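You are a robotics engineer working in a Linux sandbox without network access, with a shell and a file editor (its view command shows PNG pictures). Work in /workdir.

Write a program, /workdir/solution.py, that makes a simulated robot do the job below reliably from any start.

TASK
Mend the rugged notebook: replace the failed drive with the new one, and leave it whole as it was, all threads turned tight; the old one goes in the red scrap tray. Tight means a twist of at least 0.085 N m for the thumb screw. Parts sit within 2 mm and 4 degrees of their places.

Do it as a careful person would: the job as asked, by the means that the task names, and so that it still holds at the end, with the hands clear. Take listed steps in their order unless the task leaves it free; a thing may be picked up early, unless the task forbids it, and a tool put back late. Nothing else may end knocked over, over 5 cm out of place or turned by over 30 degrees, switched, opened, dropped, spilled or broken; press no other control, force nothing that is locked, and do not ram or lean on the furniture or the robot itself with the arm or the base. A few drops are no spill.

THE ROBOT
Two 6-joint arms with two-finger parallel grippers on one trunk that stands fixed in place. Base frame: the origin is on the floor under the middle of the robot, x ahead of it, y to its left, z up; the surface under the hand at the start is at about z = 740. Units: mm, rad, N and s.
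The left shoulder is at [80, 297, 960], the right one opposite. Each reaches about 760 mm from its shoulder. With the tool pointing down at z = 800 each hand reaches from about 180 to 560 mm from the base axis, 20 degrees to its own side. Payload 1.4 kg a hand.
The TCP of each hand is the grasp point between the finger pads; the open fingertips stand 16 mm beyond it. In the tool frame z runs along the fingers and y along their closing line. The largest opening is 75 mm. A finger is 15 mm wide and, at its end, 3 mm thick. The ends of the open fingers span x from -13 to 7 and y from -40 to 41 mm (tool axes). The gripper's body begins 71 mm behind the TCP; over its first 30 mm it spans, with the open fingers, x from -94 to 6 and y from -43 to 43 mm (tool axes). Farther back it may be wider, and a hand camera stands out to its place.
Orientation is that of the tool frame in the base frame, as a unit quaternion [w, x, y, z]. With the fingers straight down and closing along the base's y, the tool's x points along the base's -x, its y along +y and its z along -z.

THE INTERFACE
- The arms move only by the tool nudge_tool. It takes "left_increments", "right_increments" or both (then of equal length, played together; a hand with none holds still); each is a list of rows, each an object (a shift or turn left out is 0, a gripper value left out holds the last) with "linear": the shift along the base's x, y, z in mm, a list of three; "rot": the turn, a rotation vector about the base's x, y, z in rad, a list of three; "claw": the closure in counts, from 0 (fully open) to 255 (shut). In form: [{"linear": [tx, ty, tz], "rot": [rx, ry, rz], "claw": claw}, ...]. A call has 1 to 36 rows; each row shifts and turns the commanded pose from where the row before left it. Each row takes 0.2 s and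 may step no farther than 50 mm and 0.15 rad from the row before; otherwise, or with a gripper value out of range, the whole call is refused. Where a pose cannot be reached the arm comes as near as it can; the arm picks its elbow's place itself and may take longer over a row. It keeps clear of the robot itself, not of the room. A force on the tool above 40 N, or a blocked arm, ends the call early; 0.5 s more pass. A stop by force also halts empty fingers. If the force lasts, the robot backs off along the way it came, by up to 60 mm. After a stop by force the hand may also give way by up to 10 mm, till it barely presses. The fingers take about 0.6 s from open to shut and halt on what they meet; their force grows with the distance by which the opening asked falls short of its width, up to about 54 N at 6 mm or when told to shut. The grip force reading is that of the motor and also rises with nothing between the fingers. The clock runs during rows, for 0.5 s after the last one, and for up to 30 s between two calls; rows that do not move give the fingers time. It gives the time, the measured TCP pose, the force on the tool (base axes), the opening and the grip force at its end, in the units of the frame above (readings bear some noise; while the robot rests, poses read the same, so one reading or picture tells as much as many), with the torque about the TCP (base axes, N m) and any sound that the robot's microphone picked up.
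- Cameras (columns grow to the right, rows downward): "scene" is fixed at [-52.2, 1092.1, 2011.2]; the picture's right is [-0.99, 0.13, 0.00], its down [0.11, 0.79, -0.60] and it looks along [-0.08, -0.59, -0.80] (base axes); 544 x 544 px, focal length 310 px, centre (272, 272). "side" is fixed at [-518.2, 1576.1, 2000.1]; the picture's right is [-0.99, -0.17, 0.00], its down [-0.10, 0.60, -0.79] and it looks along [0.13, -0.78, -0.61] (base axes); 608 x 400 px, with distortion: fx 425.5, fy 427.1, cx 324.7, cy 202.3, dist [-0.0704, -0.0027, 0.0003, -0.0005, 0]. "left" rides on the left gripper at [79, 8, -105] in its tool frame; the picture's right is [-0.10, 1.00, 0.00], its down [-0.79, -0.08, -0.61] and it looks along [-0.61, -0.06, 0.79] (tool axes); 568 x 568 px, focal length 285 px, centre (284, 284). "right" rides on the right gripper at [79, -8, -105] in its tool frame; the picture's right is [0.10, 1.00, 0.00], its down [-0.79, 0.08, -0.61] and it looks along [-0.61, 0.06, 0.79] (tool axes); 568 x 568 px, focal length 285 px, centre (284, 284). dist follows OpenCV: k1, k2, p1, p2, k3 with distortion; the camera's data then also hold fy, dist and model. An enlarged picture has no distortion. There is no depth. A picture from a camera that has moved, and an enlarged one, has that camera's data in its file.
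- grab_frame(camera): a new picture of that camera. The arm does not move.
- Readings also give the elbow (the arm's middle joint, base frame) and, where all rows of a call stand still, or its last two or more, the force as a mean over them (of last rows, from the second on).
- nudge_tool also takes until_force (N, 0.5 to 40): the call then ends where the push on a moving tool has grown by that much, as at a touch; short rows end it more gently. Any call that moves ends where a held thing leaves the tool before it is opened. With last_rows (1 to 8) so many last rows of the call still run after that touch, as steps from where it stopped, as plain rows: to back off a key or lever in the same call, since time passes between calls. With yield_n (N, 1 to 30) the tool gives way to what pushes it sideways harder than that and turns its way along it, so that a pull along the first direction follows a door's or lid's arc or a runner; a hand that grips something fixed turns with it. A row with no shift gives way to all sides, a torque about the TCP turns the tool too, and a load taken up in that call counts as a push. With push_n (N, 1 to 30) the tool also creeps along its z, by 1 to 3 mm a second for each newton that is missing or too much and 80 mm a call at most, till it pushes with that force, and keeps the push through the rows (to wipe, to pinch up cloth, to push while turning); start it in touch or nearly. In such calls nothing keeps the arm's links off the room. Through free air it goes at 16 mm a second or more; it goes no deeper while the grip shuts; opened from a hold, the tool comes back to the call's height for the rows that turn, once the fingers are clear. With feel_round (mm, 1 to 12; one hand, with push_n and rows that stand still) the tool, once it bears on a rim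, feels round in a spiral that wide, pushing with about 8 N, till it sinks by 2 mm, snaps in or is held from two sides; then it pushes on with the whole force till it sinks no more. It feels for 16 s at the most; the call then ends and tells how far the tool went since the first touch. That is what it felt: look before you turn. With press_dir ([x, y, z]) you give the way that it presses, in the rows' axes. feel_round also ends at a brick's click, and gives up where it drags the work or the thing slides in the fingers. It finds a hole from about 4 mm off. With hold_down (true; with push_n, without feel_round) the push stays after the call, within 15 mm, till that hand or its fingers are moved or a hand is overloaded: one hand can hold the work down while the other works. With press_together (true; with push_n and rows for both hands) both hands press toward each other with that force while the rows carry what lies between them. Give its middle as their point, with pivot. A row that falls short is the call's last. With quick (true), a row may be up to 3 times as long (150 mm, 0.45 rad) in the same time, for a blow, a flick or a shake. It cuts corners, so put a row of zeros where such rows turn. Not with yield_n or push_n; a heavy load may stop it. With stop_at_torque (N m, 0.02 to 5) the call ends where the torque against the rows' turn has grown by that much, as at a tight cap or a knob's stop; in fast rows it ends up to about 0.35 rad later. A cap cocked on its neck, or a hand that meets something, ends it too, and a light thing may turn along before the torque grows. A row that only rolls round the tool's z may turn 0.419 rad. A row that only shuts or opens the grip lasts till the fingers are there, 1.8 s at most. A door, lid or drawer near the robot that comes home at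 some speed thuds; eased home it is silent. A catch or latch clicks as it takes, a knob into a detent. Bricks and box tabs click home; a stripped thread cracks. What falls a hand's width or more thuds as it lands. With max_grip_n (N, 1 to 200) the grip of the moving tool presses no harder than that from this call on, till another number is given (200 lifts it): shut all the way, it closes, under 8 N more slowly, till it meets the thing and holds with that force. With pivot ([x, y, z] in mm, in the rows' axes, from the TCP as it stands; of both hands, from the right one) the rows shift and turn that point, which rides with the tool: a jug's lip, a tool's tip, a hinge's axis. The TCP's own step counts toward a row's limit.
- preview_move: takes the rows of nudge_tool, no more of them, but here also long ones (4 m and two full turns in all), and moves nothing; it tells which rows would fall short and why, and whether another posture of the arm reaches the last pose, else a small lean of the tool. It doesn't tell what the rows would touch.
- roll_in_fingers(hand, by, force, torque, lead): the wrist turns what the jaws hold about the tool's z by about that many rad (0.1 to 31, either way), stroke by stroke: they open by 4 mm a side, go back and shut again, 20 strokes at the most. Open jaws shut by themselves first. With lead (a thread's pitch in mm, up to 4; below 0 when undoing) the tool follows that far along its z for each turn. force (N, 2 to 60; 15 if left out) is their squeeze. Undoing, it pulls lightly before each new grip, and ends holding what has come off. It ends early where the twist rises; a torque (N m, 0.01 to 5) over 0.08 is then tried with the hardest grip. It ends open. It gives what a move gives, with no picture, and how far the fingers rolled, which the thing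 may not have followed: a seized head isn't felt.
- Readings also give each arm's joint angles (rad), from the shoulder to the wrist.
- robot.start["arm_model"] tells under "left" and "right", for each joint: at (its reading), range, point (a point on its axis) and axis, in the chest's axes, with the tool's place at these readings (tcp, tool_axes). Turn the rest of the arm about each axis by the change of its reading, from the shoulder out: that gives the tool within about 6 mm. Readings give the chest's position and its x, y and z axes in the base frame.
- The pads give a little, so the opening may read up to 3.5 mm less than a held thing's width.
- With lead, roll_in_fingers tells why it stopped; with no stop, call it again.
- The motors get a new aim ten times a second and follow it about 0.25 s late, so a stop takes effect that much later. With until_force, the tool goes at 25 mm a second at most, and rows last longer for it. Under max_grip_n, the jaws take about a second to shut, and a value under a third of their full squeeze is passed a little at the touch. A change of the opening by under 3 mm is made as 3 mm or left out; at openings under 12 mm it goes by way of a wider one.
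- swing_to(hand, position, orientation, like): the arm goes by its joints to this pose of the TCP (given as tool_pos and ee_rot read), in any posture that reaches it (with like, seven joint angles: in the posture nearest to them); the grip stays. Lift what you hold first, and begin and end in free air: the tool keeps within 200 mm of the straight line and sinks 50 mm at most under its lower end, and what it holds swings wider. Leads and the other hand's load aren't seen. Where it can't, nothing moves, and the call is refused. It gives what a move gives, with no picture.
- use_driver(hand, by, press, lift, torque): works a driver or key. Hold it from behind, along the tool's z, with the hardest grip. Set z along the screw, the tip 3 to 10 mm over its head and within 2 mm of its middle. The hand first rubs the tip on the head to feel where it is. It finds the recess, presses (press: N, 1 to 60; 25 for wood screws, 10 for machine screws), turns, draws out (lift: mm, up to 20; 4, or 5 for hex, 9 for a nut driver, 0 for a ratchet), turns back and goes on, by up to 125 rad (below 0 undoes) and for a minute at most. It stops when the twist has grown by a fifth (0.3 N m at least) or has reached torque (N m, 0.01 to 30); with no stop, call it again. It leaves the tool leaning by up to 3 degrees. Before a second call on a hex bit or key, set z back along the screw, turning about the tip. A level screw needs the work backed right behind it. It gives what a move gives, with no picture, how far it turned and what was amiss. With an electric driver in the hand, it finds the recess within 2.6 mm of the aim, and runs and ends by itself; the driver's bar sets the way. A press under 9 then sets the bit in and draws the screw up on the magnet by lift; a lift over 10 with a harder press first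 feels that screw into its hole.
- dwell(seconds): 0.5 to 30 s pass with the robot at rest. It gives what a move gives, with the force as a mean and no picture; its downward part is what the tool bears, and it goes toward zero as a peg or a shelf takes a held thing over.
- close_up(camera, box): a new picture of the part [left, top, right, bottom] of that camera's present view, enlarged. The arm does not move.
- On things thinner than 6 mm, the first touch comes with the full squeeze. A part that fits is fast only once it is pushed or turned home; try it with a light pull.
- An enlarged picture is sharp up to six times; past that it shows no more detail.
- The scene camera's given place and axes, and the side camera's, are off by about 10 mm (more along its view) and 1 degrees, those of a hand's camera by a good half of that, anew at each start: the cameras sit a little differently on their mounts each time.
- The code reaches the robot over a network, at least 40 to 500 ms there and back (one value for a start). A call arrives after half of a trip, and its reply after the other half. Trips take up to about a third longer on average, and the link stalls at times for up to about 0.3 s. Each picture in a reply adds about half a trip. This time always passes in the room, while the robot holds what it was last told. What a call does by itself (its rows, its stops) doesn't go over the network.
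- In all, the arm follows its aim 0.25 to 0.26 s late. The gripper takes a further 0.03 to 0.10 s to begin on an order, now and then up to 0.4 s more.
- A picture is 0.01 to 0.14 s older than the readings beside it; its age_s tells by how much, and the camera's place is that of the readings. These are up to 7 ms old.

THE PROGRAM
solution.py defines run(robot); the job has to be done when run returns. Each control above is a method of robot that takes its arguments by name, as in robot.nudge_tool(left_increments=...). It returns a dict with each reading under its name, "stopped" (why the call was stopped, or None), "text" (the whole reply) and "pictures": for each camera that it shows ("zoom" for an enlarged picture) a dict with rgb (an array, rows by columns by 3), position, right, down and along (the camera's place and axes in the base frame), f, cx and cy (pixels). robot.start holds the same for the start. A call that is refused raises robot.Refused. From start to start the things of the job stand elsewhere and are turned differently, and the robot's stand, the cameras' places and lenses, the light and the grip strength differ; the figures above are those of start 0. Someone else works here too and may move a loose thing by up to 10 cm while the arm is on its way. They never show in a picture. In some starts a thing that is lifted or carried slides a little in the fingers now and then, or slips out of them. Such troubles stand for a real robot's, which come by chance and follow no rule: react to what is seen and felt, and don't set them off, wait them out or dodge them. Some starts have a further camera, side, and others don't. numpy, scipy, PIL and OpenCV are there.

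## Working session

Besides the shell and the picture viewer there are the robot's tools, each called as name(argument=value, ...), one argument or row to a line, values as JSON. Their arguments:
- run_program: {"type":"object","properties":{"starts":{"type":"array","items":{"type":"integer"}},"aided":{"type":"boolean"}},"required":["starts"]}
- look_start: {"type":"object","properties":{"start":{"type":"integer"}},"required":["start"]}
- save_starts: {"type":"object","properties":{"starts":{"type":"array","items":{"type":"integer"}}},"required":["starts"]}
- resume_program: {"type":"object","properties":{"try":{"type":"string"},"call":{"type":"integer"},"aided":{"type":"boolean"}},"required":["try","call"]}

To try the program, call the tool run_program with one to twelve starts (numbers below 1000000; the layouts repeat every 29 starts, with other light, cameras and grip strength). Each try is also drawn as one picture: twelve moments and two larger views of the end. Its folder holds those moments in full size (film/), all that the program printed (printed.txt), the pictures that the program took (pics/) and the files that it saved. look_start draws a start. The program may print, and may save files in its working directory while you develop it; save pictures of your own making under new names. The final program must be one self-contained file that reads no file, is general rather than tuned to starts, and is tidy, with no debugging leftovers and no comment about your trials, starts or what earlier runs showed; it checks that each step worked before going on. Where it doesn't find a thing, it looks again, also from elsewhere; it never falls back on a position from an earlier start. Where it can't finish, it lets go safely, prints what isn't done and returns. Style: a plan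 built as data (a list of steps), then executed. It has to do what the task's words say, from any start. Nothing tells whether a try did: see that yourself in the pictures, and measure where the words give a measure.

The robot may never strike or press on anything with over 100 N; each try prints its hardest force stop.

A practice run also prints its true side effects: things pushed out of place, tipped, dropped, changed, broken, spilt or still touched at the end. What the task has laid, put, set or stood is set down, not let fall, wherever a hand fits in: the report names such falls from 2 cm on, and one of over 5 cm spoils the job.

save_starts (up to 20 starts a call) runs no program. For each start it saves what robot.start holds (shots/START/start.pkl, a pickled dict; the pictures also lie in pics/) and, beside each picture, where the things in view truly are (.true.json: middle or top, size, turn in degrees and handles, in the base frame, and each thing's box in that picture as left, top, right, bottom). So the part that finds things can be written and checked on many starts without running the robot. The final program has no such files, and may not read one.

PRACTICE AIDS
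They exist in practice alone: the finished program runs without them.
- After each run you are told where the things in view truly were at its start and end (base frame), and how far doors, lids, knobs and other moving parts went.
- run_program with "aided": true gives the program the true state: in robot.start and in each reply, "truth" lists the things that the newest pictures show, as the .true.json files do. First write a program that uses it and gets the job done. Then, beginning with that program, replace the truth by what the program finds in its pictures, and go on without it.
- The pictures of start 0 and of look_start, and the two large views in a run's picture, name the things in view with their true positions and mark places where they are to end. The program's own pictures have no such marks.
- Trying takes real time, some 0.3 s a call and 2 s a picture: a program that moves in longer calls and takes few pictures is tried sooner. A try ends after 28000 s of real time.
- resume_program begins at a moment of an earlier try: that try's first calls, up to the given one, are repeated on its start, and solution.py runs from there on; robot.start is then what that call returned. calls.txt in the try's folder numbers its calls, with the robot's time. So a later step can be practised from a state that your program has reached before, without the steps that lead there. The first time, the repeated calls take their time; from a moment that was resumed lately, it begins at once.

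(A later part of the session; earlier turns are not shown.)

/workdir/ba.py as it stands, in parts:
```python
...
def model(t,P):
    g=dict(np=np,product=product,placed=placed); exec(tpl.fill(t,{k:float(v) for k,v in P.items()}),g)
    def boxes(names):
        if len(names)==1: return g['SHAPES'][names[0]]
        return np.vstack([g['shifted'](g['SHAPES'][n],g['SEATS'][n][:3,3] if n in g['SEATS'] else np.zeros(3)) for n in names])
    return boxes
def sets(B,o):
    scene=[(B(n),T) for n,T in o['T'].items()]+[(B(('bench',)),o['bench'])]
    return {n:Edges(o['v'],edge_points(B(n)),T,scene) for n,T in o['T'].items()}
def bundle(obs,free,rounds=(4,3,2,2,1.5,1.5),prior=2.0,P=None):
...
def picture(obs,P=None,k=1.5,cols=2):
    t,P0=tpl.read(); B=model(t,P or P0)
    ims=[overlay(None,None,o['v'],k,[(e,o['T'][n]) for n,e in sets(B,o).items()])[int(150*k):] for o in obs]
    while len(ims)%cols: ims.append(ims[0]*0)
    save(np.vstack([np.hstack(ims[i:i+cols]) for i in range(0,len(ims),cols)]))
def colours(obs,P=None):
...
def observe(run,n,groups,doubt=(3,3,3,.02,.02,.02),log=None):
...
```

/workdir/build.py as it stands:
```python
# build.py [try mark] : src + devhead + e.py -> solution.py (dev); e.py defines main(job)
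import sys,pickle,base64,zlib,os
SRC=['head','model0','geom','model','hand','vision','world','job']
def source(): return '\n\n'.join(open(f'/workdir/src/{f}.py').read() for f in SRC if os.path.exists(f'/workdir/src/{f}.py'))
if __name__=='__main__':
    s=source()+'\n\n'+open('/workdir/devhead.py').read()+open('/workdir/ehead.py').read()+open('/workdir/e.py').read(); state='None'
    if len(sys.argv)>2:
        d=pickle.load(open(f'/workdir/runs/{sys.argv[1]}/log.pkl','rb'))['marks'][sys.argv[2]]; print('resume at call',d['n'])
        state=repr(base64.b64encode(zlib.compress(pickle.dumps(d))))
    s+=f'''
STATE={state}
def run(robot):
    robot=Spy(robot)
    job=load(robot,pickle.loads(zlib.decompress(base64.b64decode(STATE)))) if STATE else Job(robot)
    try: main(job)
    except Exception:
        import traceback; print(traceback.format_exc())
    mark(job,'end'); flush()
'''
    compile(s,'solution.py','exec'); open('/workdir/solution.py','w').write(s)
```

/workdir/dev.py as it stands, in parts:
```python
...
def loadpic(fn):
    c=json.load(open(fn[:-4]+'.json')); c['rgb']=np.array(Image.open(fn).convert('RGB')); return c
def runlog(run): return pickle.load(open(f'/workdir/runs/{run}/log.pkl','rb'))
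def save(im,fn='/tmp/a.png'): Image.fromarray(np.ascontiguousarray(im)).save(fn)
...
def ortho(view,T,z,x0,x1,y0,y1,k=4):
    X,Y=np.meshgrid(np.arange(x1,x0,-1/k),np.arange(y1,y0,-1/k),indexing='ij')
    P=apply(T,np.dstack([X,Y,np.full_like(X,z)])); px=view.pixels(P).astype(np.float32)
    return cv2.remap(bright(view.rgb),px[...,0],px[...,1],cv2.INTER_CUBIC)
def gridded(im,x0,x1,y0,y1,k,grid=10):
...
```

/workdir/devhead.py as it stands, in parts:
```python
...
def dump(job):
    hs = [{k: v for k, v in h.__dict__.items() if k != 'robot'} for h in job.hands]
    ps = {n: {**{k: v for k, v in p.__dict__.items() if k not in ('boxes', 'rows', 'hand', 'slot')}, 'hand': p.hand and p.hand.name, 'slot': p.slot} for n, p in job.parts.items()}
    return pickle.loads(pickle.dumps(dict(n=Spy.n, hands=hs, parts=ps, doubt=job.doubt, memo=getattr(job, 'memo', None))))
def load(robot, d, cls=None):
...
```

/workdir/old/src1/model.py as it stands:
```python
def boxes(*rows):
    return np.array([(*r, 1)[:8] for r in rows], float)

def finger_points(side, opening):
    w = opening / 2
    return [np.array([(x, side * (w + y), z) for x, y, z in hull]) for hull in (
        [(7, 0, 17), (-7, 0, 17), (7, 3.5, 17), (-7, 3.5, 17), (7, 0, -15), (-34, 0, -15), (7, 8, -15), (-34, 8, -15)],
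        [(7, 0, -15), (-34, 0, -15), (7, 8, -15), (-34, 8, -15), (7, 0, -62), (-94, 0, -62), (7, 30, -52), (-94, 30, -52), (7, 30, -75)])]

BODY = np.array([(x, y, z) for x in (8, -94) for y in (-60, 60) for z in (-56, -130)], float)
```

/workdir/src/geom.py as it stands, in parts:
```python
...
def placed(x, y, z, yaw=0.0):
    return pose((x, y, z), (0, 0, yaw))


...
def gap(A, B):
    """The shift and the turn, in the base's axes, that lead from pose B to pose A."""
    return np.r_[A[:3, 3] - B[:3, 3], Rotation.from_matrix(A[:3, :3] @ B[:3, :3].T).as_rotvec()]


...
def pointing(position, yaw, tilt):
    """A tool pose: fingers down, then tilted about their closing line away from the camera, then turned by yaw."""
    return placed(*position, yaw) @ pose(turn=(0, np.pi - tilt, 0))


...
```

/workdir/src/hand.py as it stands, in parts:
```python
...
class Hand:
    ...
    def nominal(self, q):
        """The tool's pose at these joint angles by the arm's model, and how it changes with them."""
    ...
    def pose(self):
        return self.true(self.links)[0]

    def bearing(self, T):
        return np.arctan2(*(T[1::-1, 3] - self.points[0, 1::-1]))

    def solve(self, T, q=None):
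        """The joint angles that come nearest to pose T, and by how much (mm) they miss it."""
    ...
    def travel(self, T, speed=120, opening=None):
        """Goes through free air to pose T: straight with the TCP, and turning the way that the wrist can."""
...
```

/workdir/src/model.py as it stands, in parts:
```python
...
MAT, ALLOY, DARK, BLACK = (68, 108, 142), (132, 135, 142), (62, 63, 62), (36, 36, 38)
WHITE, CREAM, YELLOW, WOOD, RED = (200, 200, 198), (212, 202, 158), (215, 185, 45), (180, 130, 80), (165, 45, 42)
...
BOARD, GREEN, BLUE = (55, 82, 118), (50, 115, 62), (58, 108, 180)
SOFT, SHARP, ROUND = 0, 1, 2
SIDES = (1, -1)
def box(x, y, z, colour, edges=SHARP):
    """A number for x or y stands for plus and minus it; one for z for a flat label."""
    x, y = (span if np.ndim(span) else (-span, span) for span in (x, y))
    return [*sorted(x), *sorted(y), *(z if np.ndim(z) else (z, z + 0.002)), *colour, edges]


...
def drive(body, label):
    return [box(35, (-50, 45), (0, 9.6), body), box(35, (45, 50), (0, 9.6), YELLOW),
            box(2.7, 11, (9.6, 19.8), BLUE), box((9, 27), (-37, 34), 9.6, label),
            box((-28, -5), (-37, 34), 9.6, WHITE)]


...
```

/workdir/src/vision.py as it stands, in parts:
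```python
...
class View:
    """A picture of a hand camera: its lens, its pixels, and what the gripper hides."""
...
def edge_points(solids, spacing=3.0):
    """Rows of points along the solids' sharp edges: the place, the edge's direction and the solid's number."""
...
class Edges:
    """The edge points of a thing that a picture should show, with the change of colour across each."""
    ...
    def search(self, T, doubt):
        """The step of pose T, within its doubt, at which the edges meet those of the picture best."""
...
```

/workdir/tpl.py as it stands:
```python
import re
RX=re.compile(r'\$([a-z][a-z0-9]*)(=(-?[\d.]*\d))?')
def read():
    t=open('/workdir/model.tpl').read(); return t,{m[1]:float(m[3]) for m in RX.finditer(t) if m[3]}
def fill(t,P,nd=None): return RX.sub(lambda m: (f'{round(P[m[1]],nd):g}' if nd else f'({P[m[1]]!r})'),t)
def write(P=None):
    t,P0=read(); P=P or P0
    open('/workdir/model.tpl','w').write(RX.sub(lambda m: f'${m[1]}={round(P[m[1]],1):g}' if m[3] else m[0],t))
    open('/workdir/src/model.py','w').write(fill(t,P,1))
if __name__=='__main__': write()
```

View /tmp/a.png

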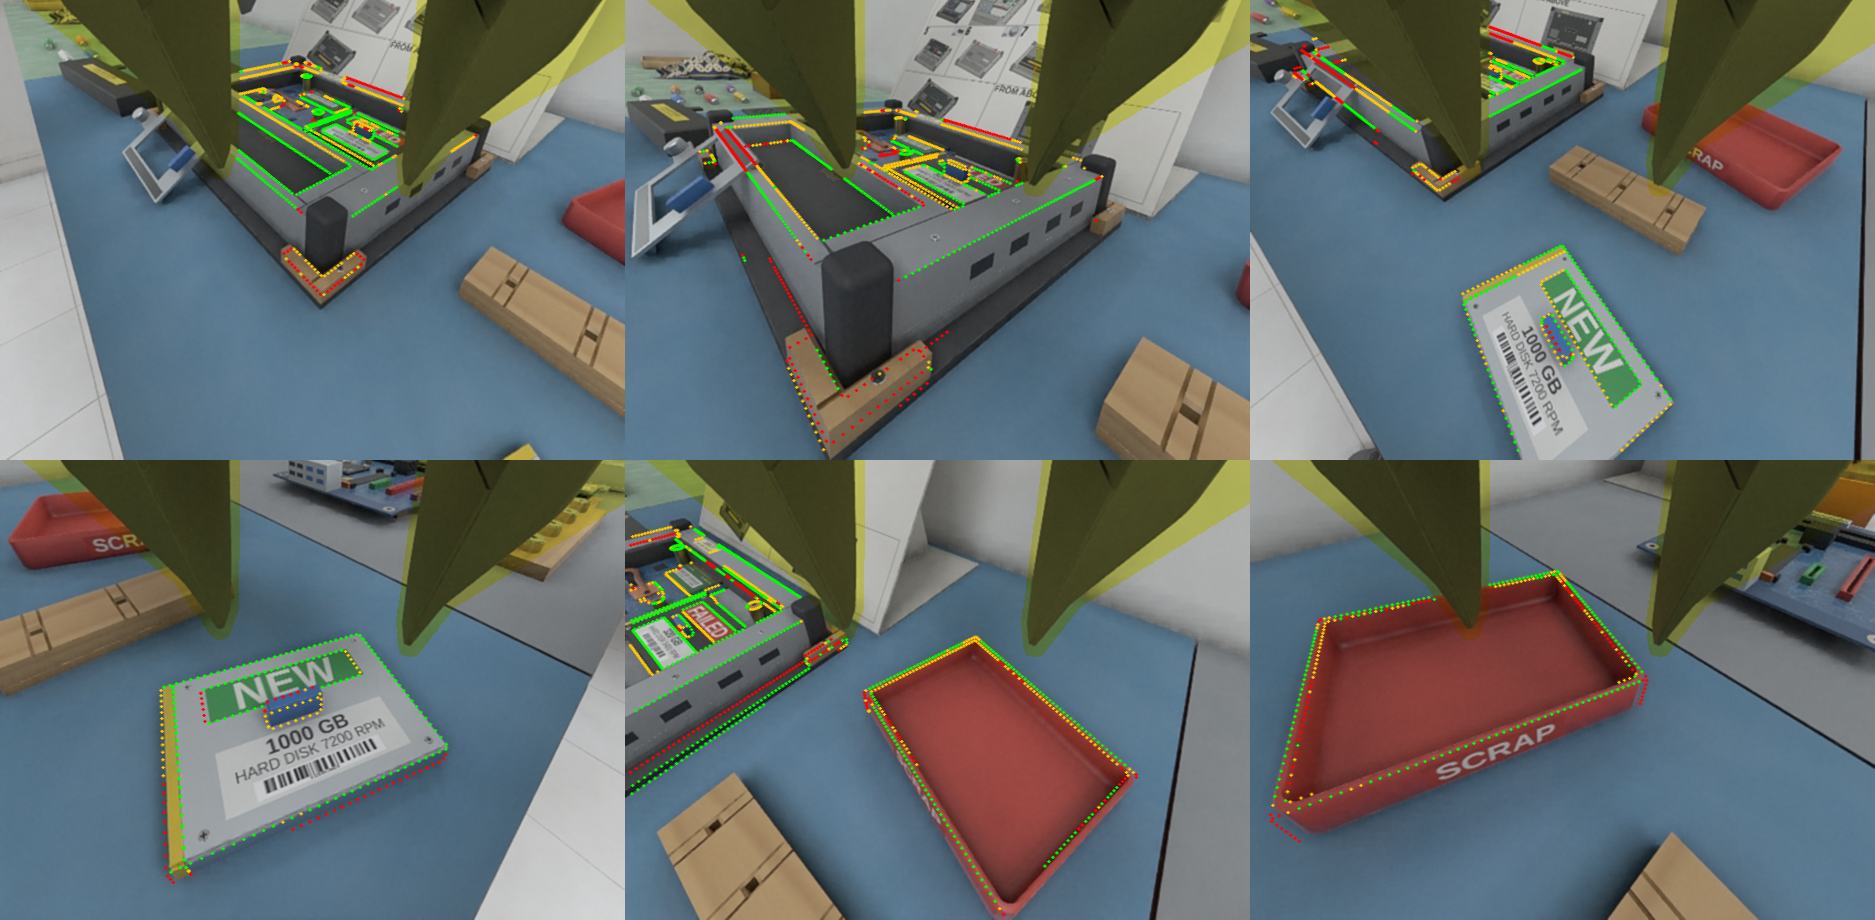

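```bash
cd /workdir && python - <<'EOF'
s=open('ba.py').read()
s=s.replace("""for n,T in o['T'].items()]+[(B(('bench',)),o['bench'])]
    return {n:Edges(o['v'],edge_points(B(n)),T,scene) for n,T in o['T'].items()}""","""for n,T in o['T'].items()]
    return {n:Edges(o['v'],edge_points(B(n)),T,scene+[(B(('bench',)),T)]) for n,T in o['T'].items()}""")
open('ba.py','w').write(s)
s=open('model.tpl').read()
s=s.replace("$mx=118","$mx=121").replace("$my=156","$my=160").replace("$wx1=119","$wx1=121").replace("$wy1=157","$wy1=160").replace("$wz=14","$wz=15")
open('model.tpl','w').write(s)
EOF
cat > /tmp/o.py <<'EOF'
exec(open("/workdir/ba.py").read())
obs=pickle.load(open('/tmp/obs.pkl','rb'))+pickle.load(open('/tmp/obsR.pkl','rb'))
t,P=tpl.read()
free=[k for k in P if k not in ('rim','cl','bl','cx','sy')]
P=bundle(obs,free,(5,4,3,3,2,2,1.5,1.5)); print([o['met'] for o in obs]); tpl.write(P)
pickle.dump(obs,open('/tmp/obs2.pkl','wb')); colours(obs,P)
picture([obs[i] for i in (0,2,8,13,20,23)],k=1.1,cols=3)
EOF
python /tmp/o.py
```

```text
10709/29247 15707/28107 17194/28282 17789/28542 18242/28591 18460/28727 18539/28648 18662/28842 
dw=34.5 dy0=-49.3 dys=46.5 dh=10.9 dy1=50.5 dtw=2.6 dtl=11.1 dth=21.9 dlx0=8.1 dlx1=26.5 dly0=-37.5 dly1=33.4 dwx0=-28.8 dwx1=-5.3 rx=63.1 ry=120.9 nx=108.3 ny=146.7 bx1=-45.5 bx0=-101.1 by=108.3 bz=28.4 jx0=91.4 jx1=105.2 jy0=37.3 jy1=84.1(0.3) mx=120.8 my=158.6 wx0=111.1 wy0=148.8 wx1=122.4 wy1=162.7 wx2=81.6(0.3) wy2=119.2(0.3) wz=15.1 lx=58.0 ly=115.3 lz=44.7 py=-4.5 pz=22.7 gx0=49.1 gx1=80.9 gy0=7.0 gy1=77.6 gz=25.6 hx0=61.5(2.0) hx1=72.5(2.0) hy0=15.5(2.0) hy1=70.0(2.0) kx0=14.6 kx1=36.4 ky0=36.3 ky1=62.7 kz=27.2 fx0=-28.4 fx1=18.5 fy0=65.7 fy1=112.5 fz=32.6 fx=-4.9 fy=89.1 fr=21.0 sx=76.7 pr=5.7 iy=8.1 iz=32.2 qx0=36.6 qy0=51.4 qx1=38.8 qy1=54.1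 qx2=21.2 qy2=38.3 qz=28.5 qzy=27.4 dy=-60.6 cw=61.9 ch=5.3 clx0=-37.8 clx1=-15.3 cly0=-101.5 cly1=-44.5(0.3) hw=5.9 hl=32.0 hh=13.8 wr=9.1 bw=26.1 bh=29.2 blw=7.3 bll=60.9 btx=47.1(0.3) bty0=36.8 bty1=54.8 btz0=19.5(0.5) btz1=23.2(0.3) aw0=27.1 aw=38.9 ay0=-49.7 ay1=49.6 ah=13.6 awy0=-30.2 awy1=38.3 ask=37.9 as0=29.3 as1=37.2 asl=46.4 atw=8.2 aty=77.8 abw=11.0 aby0=-42.4 aby1=-37.3 abh=22.5 tx0=53.3(0.6) ty0=73.0(0.8) tx1=55.9(0.7) ty1=75.2(0.8) tz=20.6(0.3) sr=7.0 sh=8.2 bx=-73.3
[[0.8], [0.76], [0.72], [0.72], [0.71], [0.72], [0.73], [0.67], [0.75], [0.73], [0.75], [0.74], [0.73], [0.64], [0.63], [0.67], [0.9], [0.91], [0.75], [0.76], [0.68], [0.67, 0.92], [0.68], [0.73], [0.63, 0.75], [0.6], [0.78], [0.71], [0.81]]
(22, 22, 23) 23 [26 27 28]; (35, 65, 108) 17 [ 34  62 111]; (36, 36, 38) 22 [45 48 49]; (50, 115, 62) 16 [54 92 65]; (55, 82, 118) 17 [56 75 97]; (58, 108, 180) 16 [ 56  98 168]; (62, 63, 62) 23 [53 55 56]; (68, 108, 142) 29 [ 71 107 139]; (79, 81, 85) 22 [71 80 89]; (108, 87, 45) 16 [58 56 39]; (111, 63, 37) 6 [61 61 61]; (132, 135, 142) 23 [116 127 135]; (165, 45, 42) 20 [144  61  57]; (175, 175, 175) 9 [153 163 169]; (180, 145, 75) 11 [140 122  77]; (185, 105, 62) 10 [142  96  72]; (200, 200, 198) 24 [183 189 191]; (212, 202, 158) 10 [159 162 133]; (215, 185, 45) 19 [173 158  57]; (105, 105, 105) 7 [78 88 97]; (129, 111, 27) 7 [64 53 13]; (37, 38, 37) 10 [32 33 33]; (108, 78, 48) 10 [66 60 47]; (180, 130, 80) 10 [113  96  70]; (160, 165, 172) 3 [154 169 183]; (96, 99, 103) 2 [47 73 97]; (99, 27, 25) 4 [103  33  33]; 
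```

View /tmp/a.png

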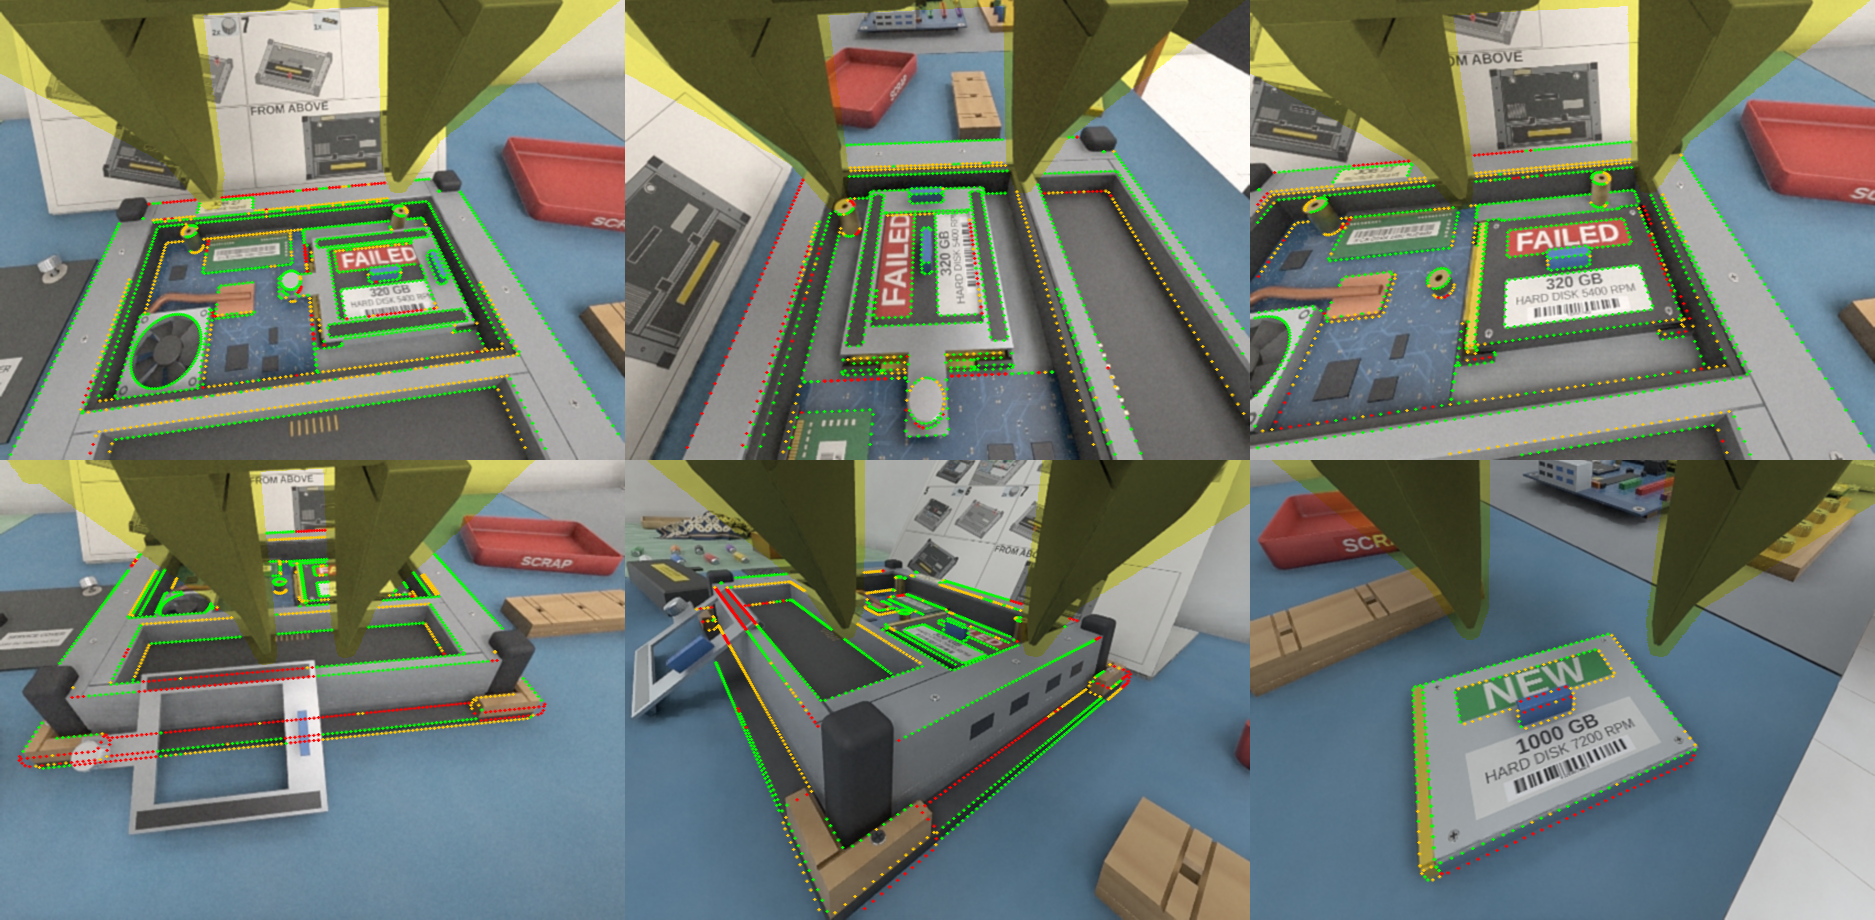

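```bash
cd /workdir && python - <<'EOF'
s=open('model.tpl').read()
s=s.replace("box((135, 330), (-170, 250), (0, 1), WHITE, SOFT), box($mx=120.8, $my=158.6, (0, 6), BLACK),","box((107, 330), (-170, 250), (0, 7), ALLOY, SOFT), box(121, 159, (0, 6), BLACK, SOFT),")
import re
s=re.sub(r"\*corners\(\(\$wx0.*WOOD\),","*(box((a * 80, a * 121), (b * 118, b * 160), (6, 14), WOOD, SOFT) for a, b in product(SIDES, SIDES)),",s)
s=s.replace("def drive(body, label):","def drive(body, label, along):").replace("($dly0=-37.5, $dly1=33.4)","along").replace("($dly0, $dly1)","along")
s=s.replace("drive(DARK, RED)","drive(DARK, RED, ($dly0=-37.1, $dly1=33))").replace("drive((160, 165, 172), GREEN)","drive((160, 165, 172), GREEN, ($nly0=-37, $nly1=35))")
s=s.replace("box(($hx0=61.5, $hx1=72.5), ($hy0=15.5, $hy1=70), $gz, WHITE)","box(($hx0=59.5, $hx1=70.5), ($hy0=15.5, $hy1=70), $gz, WHITE)").replace("($gy0=7, $gy1=77.6), $gz=25.6,","($gy0=7, $gy1=77.6), ($gz=25.6 - 1, $gz),")
s=s.replace("BLACK = (68, 108, 142), (132, 135, 142), (62, 63, 62), (36, 36, 38)","BLACK = (70, 107, 140), (125, 130, 138), (58, 60, 60), (40, 42, 43)").replace("(55, 82, 118), (50, 115, 62)","(56, 78, 105), (52, 108, 64)")
open('model.tpl','w').write(s)
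import tpl
t,P=tpl.read()
for k in P: P[k]/=1.011
for k in 'bz lz pz gz kz fz iz qz qzy'.split(): P[k]=46-(47.6-P[k]*1.011)/1.011
P.update(rim=46,ny=145,nx=107,ry=119.5,rx=62.5,sy=88,sx=76,cx=26,dy=-60,iy=8,bx=-72,cl=118,bl=105,ch=4,hh=12.5,bh=28,dh=9.5,dth=20,ah=12.2,abh=21,btz0=19,btz1=22)
tpl.write(P)
EOF
cat > /tmp/o.py <<'EOF'
exec(open("/workdir/ba.py").read())
obs=pickle.load(open('/tmp/obs2.pkl','rb'))
for o in obs:
    for n,T in o['T'].items():
        T[:3,3]=(T[:3,3]+(47.6*T[:3,2] if 'notebook' in n else 0))/1.011-(46*T[:3,2] if 'notebook' in n else 0)
t,P=tpl.read()
free=[k for k in P if k not in 'rim ny nx ry rx sy sx cx dy iy bx cl bl'.split()]
bundle(obs,[],(3,2))
P=bundle(obs,free,(4,3,2,2,1.5,1.5)); print([o['met'] for o in obs]); tpl.write(P)
pickle.dump(obs,open('/tmp/obs3.pkl','wb'))
Rx=pose((0,-145,0),(np.pi/2,0,0))@pose(turn=(0,0,np.pi/2))
im=[gridded(ortho(obs[i]['v'],list(obs[i]['T'].values())[0]@Rx,0,0,60,-120,120,k=5),0,60,-120,120,5) for i in (20,24)]
o=obs[23]; im.append(gridded(ortho(o['v'],list(o['T'].values())[0],9.5,-45,45,-120,120,k=5),-45,45,-120,120,5))
save(np.vstack(im))
EOF
python /tmp/o.py
```

```text
14822/24095 16107/24120 
15788/24116 16280/23711 16537/23797 16728/23957 16837/24079 16842/24222 
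dw=34.1 dy0=-48.6 dys=46.0 dh=9.6 dy1=50.0 dtw=2.6 dtl=11.0 dth=20.4 dlx0=8.0 dlx1=26.2 dwx0=-28.5 dwx1=-5.3 bx1=-45.1 bx0=-100.0 by=107.1 bz=27.3 jx0=90.7 jx1=104.4 jy0=37.0 jy1=83.5(0.3) lx=57.5 ly=114.1 lz=43.1 py=-4.5 pz=21.6 gx0=47.3(0.5) gx1=79.6 gy0=7.2 gy1=76.0 gz=25.6 hx0=57.7 hx1=68.8 hy0=16.3 hy1=69.9(0.3) kx0=14.3 kx1=36.1 ky0=35.9 ky1=62.0 kz=25.9 fx0=-28.1 fx1=18.2 fy0=64.8 fy1=111.0 fz=31.6 fx=-5.0 fy=87.9 fr=20.8 pr=5.9 iz=30.7 qx0=36.6 qy0=50.9 qx1=38.4 qy1=53.6 qx2=21.0 qy2=37.5 qz=27.3 qzy=26.1 cw=61.2 ch=3.6 clx0=-37.4 clx1=-15.1 cly0=-99.8 cly1=-43.8 hw=5.8 hl=31.6 hh=12.1 wr=9.0 bw=25.8 bh=28.3 blw=7.1 bll=60.0 btx=46.0(0.3) bty0=36.1 bty1=53.9 btz0=18.3(0.5) btz1=21.9(0.3) aw0=26.8 aw=38.5 ay0=-49.1 ay1=49.1 ah=12.2 awy0=-29.8 awy1=37.9 ask=37.5 as0=29.0 as1=36.9 asl=45.9 atw=8.1 aty=77.0 abw=10.9 aby0=-41.9 aby1=-36.9 abh=21.0 dly0=-37.0 dly1=33.1 nly0=-36.3(0.3) nly1=33.4 tx0=52.7(0.6) ty0=72.2(0.8) tx1=55.3(0.7) ty1=74.4(0.8) tz=20.4(0.3) sr=6.9 sh=8.1
[[0.84], [0.8], [0.72], [0.81], [0.75], [0.78], [0.73], [0.73], [0.77], [0.74], [0.8], [0.73], [0.75], [0.65], [0.75], [0.66], [0.92], [0.88], [0.76], [0.91], [0.72], [0.75, 0.91], [0.69], [0.73], [0.78, 0.76], [0.58], [0.78], [0.71], [0.91]]
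```

View /tmp/a.png

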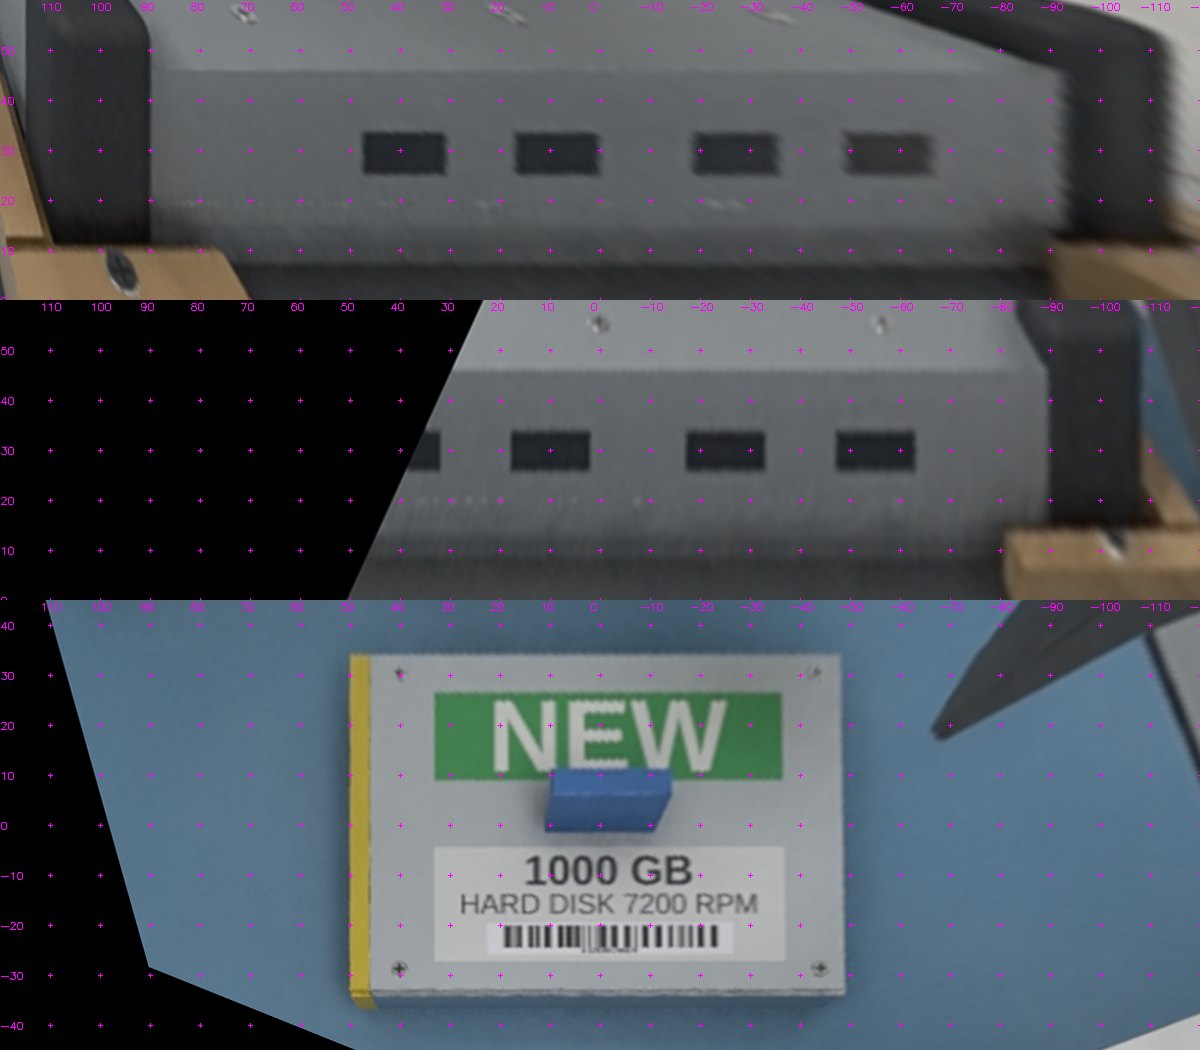

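```bash
cd /workdir && python - <<'EOF'
s=open('model.tpl').read()
s=s.replace("def drive(body, label, along):","def drive(body, label):").replace("along)","($dly0=-37, $dly1=33.1))",0)
s=s.replace(", along, $dh, label)",", ($dly0=-37, $dly1=33.1), $dh, label)").replace(", along, $dh, WHITE)",", ($dly0, $dly1), $dh, WHITE)")
import re
s=re.sub(r"drive\(DARK, RED, \(.*?\)\)","drive(DARK, RED)",s); s=re.sub(r"GREEN, \(\$nly0.*?\)\)","GREEN)",s)
s=s.replace("        box((107, 330)","        *(box((x - 8, x + 8), (s * 145, s * 145.01), (26, 34), BLACK) for x in (-40, -10, 25, 55) for s in SIDES),\n        box((107, 330)")
open('model.tpl','w').write(s)
EOF
python tpl.py; cat > e.py <<'EOF'
import re
def main(job):
    L,R=job.hands
    R.travel(pointing((250,-420,1000),0,.1),200)
    for tilt in (.25,.55):
      for dy in (-1.6,-.8,0,.8,1.6):
        print('tilt',tilt,'roll',dy)
        out=[]
        for x in (380,340,300,260,220):
            Ts=[]; 
            for y in range(550,-250,-50):
                T=pointing((x,y,765),0,tilt); Ts.append(pointing((x,y,765),L.bearing(T)+dy,tilt))
            rows=[]; prev=L.aim; ms=[]
            for T in Ts:
                q,miss=L.solve(T); ms.append(miss); N=L.nominal(q)[0]; d=gap(N,prev); prev=N; rows.append({'linear':list(d[:3]),'rot':list(d[3:])})
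            t=job.robot.preview_move(left_increments=rows)['text']
            if x==220 and dy==0: print(t)
            bad=set()
            m=re.search(r'rows? ([\d, to-]+)',t) if 'every row' not in t else None
            if m:
                for part in m[1].replace(' to ','-').split(','):
                    ab=[int(v) for v in part.split('-') if v.strip()]
                    if ab: bad|=set(range(ab[0],ab[-1]+1))
            out.append(''.join('x' if ms[i]>.5 else '#' if i+1 in bad else '.' for i in range(len(Ts))))
        print(' '.join(out))
EOF
python build.py 024_start1 "caddy out"; python - <<'EOF'
exec(open("/workdir/dev.py").read())
job=load(None,runlog('025_start1')['marks']['end']); R=job.hands[1]; R.error*=0
for roll in (0,.3,.6,1.57):
    out=[]
    for tilt in (.25,.35,.45,.55,.7,.85,1.,1.2):
        r=400
        while R.solve(pointing((60+r,-300,768),roll,tilt))[1]<.3: r+=3
        out.append(r)
    print(roll,out)
print(R.limits)
EOF
```

```text
resume at call 439
0 [550, 574, 598, 622, 658, 688, 715, 739]
0.3 [550, 574, 595, 619, 652, 682, 706, 733]
0.6 [547, 568, 589, 607, 634, 661, 685, 709]
1.57 [532, 532, 532, 529, 520, 511, 400, 400]
[[-2.55  2.99]
 [-1.51  2.03]
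 [ 0.4   3.02]
 [-1.51  1.51]
 [ 0.06  3.08]
 [-2.03  2.03]]
```

resume_program(
  try="024_start1",
  call=439,
)

```text
start 1: the program ran to its end; ended at 988 s after 51 calls; force stops 0; side effects: none; picture: runs/026_start1/film.png
truly, at the start (base frame, mm): service cover middle [461.0, 165.0, 789.0], turned -90.0 degrees; drive middle [290.0, -130.0, 750.0], turned -110.0 degrees; clip-in battery middle [373.0, 165.0, 782.0], turned -90.0 degrees; thumb screw middle [511.0, 253.0, 786.0], turned -90.0 degrees; thumb screw middle [511.0, 77.0, 786.0], turned -90.0 degrees; red scrap tray top [548.0, -148.0, 744.0], turned -107.0 degrees; rugged notebook middle [435.0, 165.0, 771.0], turned -90.0 degrees; screw block middle [410.0, -100.0, 748.0], turned -90.0 degrees; steel thumb nut middle [281.0, -365.0, 757.0], turned 90.0 degrees; cooler clip middle [329.0, -365.0, 762.0], turned -90.0 degrees; red scrap tray middle [548.0, -148.0, 752.0], turned -107.0 degrees; notebook leaflet middle [678.0, 206.0, 873.0], turned -90.0 degrees; cooler clip middle [329.0, -410.0, 762.0], turned -90.0 degrees
truly, at the end (base frame, mm): steel caddy middle [304.0, 217.0, 770.0], turned -90.0 degrees; service cover middle [463.0, 464.0, 746.0], turned -91.0 degrees; drive middle [290.0, -130.0, 750.0], turned -110.0 degrees; clip-in battery middle [313.0, 466.0, 754.0], turned -81.0 degrees; failed drive middle [461.0, 105.0, 771.0], turned -90.0 degrees; red scrap tray top [548.0, -148.0, 744.0], turned -107.0 degrees; rugged notebook middle [435.0, 165.0, 771.0], turned -90.0 degrees; notebook leaflet middle [678.0, 206.0, 873.0], turned -90.0 degrees; screw block middle [410.0, -100.0, 748.0], turned -90.0 degrees; steel thumb nut middle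 [281.0, -411.0, 757.0], turned 90.0 degrees; steel thumb nut middle [281.0, -457.0, 757.0], turned 90.0 degrees; cooler clip middle [329.0, -410.0, 762.0], turned -90.0 degrees; steel thumb nut middle [281.0, -365.0, 757.0], turned 90.0 degrees; cooler clip middle [329.0, -365.0, 762.0], turned -90.0 degrees; steel thumb nut middle [281.0, -503.0, 757.0], turned 90.0 degrees; beeper middle [329.0, -455.0, 754.0], turned -90.0 degrees
tilt 0.25 roll -1.6
..............xx ..............#x ...............x ...............x ......##########
tilt 0.25 roll -0.8
..............xx ...............x ...............x ....############ ################
tilt 0.25 roll 0
left hand would fall short: row 1, 2, 3, 4, 5, 6, 7, 8, 9, 10, 11, 12, 13, 14, 15, 16 (row 1: the arm would meet the robot's body; short by 38.0 mm and 0.0 rad; no clear posture reaches the last pose from here; it does with the tool turned by [-0.227, 0.122, -0.052] rad about the base axes)
..............xx ...............x ...............x ..############## ################
tilt 0.25 roll 0.8
..............xx ...............x ...............x ......########## ....############
tilt 0.25 roll 1.6
..............xx ..............#x ...............x ..........#####x ...#############
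tilt 0.55 roll -1.6
..............xx ..............xx ...............x ...............x ################
tilt 0.55 roll -0.8
...............x ................ ................ ....############ ################
tilt 0.55 roll 0
left hand would fall short: row 1, 2, 3, 4, 5, 6, 7, 8, 9, 10, 11, 12, 13, 14, 15, 16 (row 1: the arm would meet the robot's body; short by 61.0 mm and 0.052 rad; no clear posture reaches the last pose from here; it does with the tool turned by [-0.07, 0.209, -0.14] rad about the base axes)
................ ................ .....#.......... .############### ####xxxx########
tilt 0.55 roll 0.8
...............x ................ ........######## .....########### ...#############
tilt 0.55 roll 1.6
..............xx ..............xx ...............x .........######x ...#############
[490] == mark end
```

```bash
cd /workdir && grep -v EXTRA runs/026_start1/printed.txt | cut -c1-700
```

```text
tilt 0.25 roll -1.6
..............xx ..............#x ...............x ...............x ......##########
tilt 0.25 roll -0.8
..............xx ...............x ...............x ....############ ################
tilt 0.25 roll 0
left hand would fall short: row 1, 2, 3, 4, 5, 6, 7, 8, 9, 10, 11, 12, 13, 14, 15, 16 (row 1: the arm would meet the robot's body; short by 38.0 mm and 0.0 rad; no clear posture reaches the last pose from here; it does with the tool turned by [-0.227, 0.122, -0.052] rad about the base axes)
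..............xx ...............x ...............x ..############## ################
tilt 0.25 roll 0.8
..............xx ...............x ...............x ......########## ....############
tilt 0.25 roll 1.6
..............xx ..............#x ...............x ..........#####x ...#############
tilt 0.55 roll -1.6
..............xx ..............xx ...............x ...............x ################
tilt 0.55 roll -0.8
...............x ................ ................ ....############ ################
tilt 0.55 roll 0
left hand would fall short: row 1, 2, 3, 4, 5, 6, 7, 8, 9, 10, 11, 12, 13, 14, 15, 16 (row 1: the arm would meet the robot's body; short by 61.0 mm and 0.052 rad; no clear posture reaches the last pose from here; it does with the tool turned by [-0.07, 0.209, -0.14] rad about the base axes)
................ ................ .....#.......... .############### ####xxxx########
tilt 0.55 roll 0.8
...............x ................ ........######## .....########### ...#############
tilt 0.55 roll 1.6
..............xx ..............xx ...............x .........######x ...#############
[490] == mark end
```

```bash
cd /workdir
cat > /tmp/o.py <<'EOF'
exec(open("/workdir/ba.py").read())
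obs=pickle.load(open('/tmp/obs3.pkl','rb'))
im=[]
o=observe('022_start1',271,{('notebook','cover'):None}); o2=observe('022_start1',269,{('notebook','cover'):None}); bundle([o,o2],[],(3,2,2)); print(o['met'],o2['met'])
for o,T in ((o2,list(o2['T'].values())[0]),(obs[16],list(obs[16]['T'].values())[0])):
    im.append(gridded(ortho(o['v'],T@placed(26,0,43),3.6,-65,0,40,125,k=8),-65,0,40,125,8))
top=np.hstack(im)
ms=[]
for s in range(0,24,2):
    c=loadpic(f'shots/{s}/pics/000_{"right" if s%4 else "left"}.png'); v=View(c); l=np.log(v.rgb+8); blue=l[...,2]-l[...,0]
    m=np.clip((blue+.2)/1.1*255,0,255).astype(np.uint8); col=cv2.applyColorMap(m,cv2.COLORMAP_JET)[...,::-1]
    print(s,np.round(np.percentile(blue[:330],[20,40,60,80,90,97]),2),end='; ')
    ms.append(cv2.resize(col,(226,226))[::-1,::-1])
bot=np.vstack([np.hstack(ms[:6]),np.hstack(ms[6:])]); bot=np.pad(bot,((0,0),(0,top.shape[1]-bot.shape[1]),(0,0)))
save(np.vstack([top,bot]))
EOF
python /tmp/o.py
```

```text
697/1107 766/1094 760/1085 
[0.77] [0.8]
0 [-0.14 -0.13 -0.07  0.43  0.45  0.47]; 2 [-0.18 -0.14 -0.08  0.38  0.4   0.41]; 4 [-0.11 -0.08 -0.07  0.02  0.46  0.49]; 6 [-0.14 -0.1  -0.06  0.4   0.43  0.45]; 8 [-0.07 -0.05 -0.03  0.49  0.51  0.53]; 10 [-0.14 -0.1  -0.04  0.42  0.44  0.46]; 12 [-0.08 -0.07 -0.05  0.46  0.49  0.51]; 14 [-0.07 -0.02  0.04  0.51  0.53  0.55]; 16 [-0.06 -0.05 -0.03  0.48  0.51  0.54]; 18 [-0.15 -0.11 -0.08  0.41  0.43  0.45]; 20 [-0.07 -0.05 -0.03  0.49  0.52  0.54]; 22 [-0.07 -0.01  0.04  0.5   0.52  0.54]; 
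```

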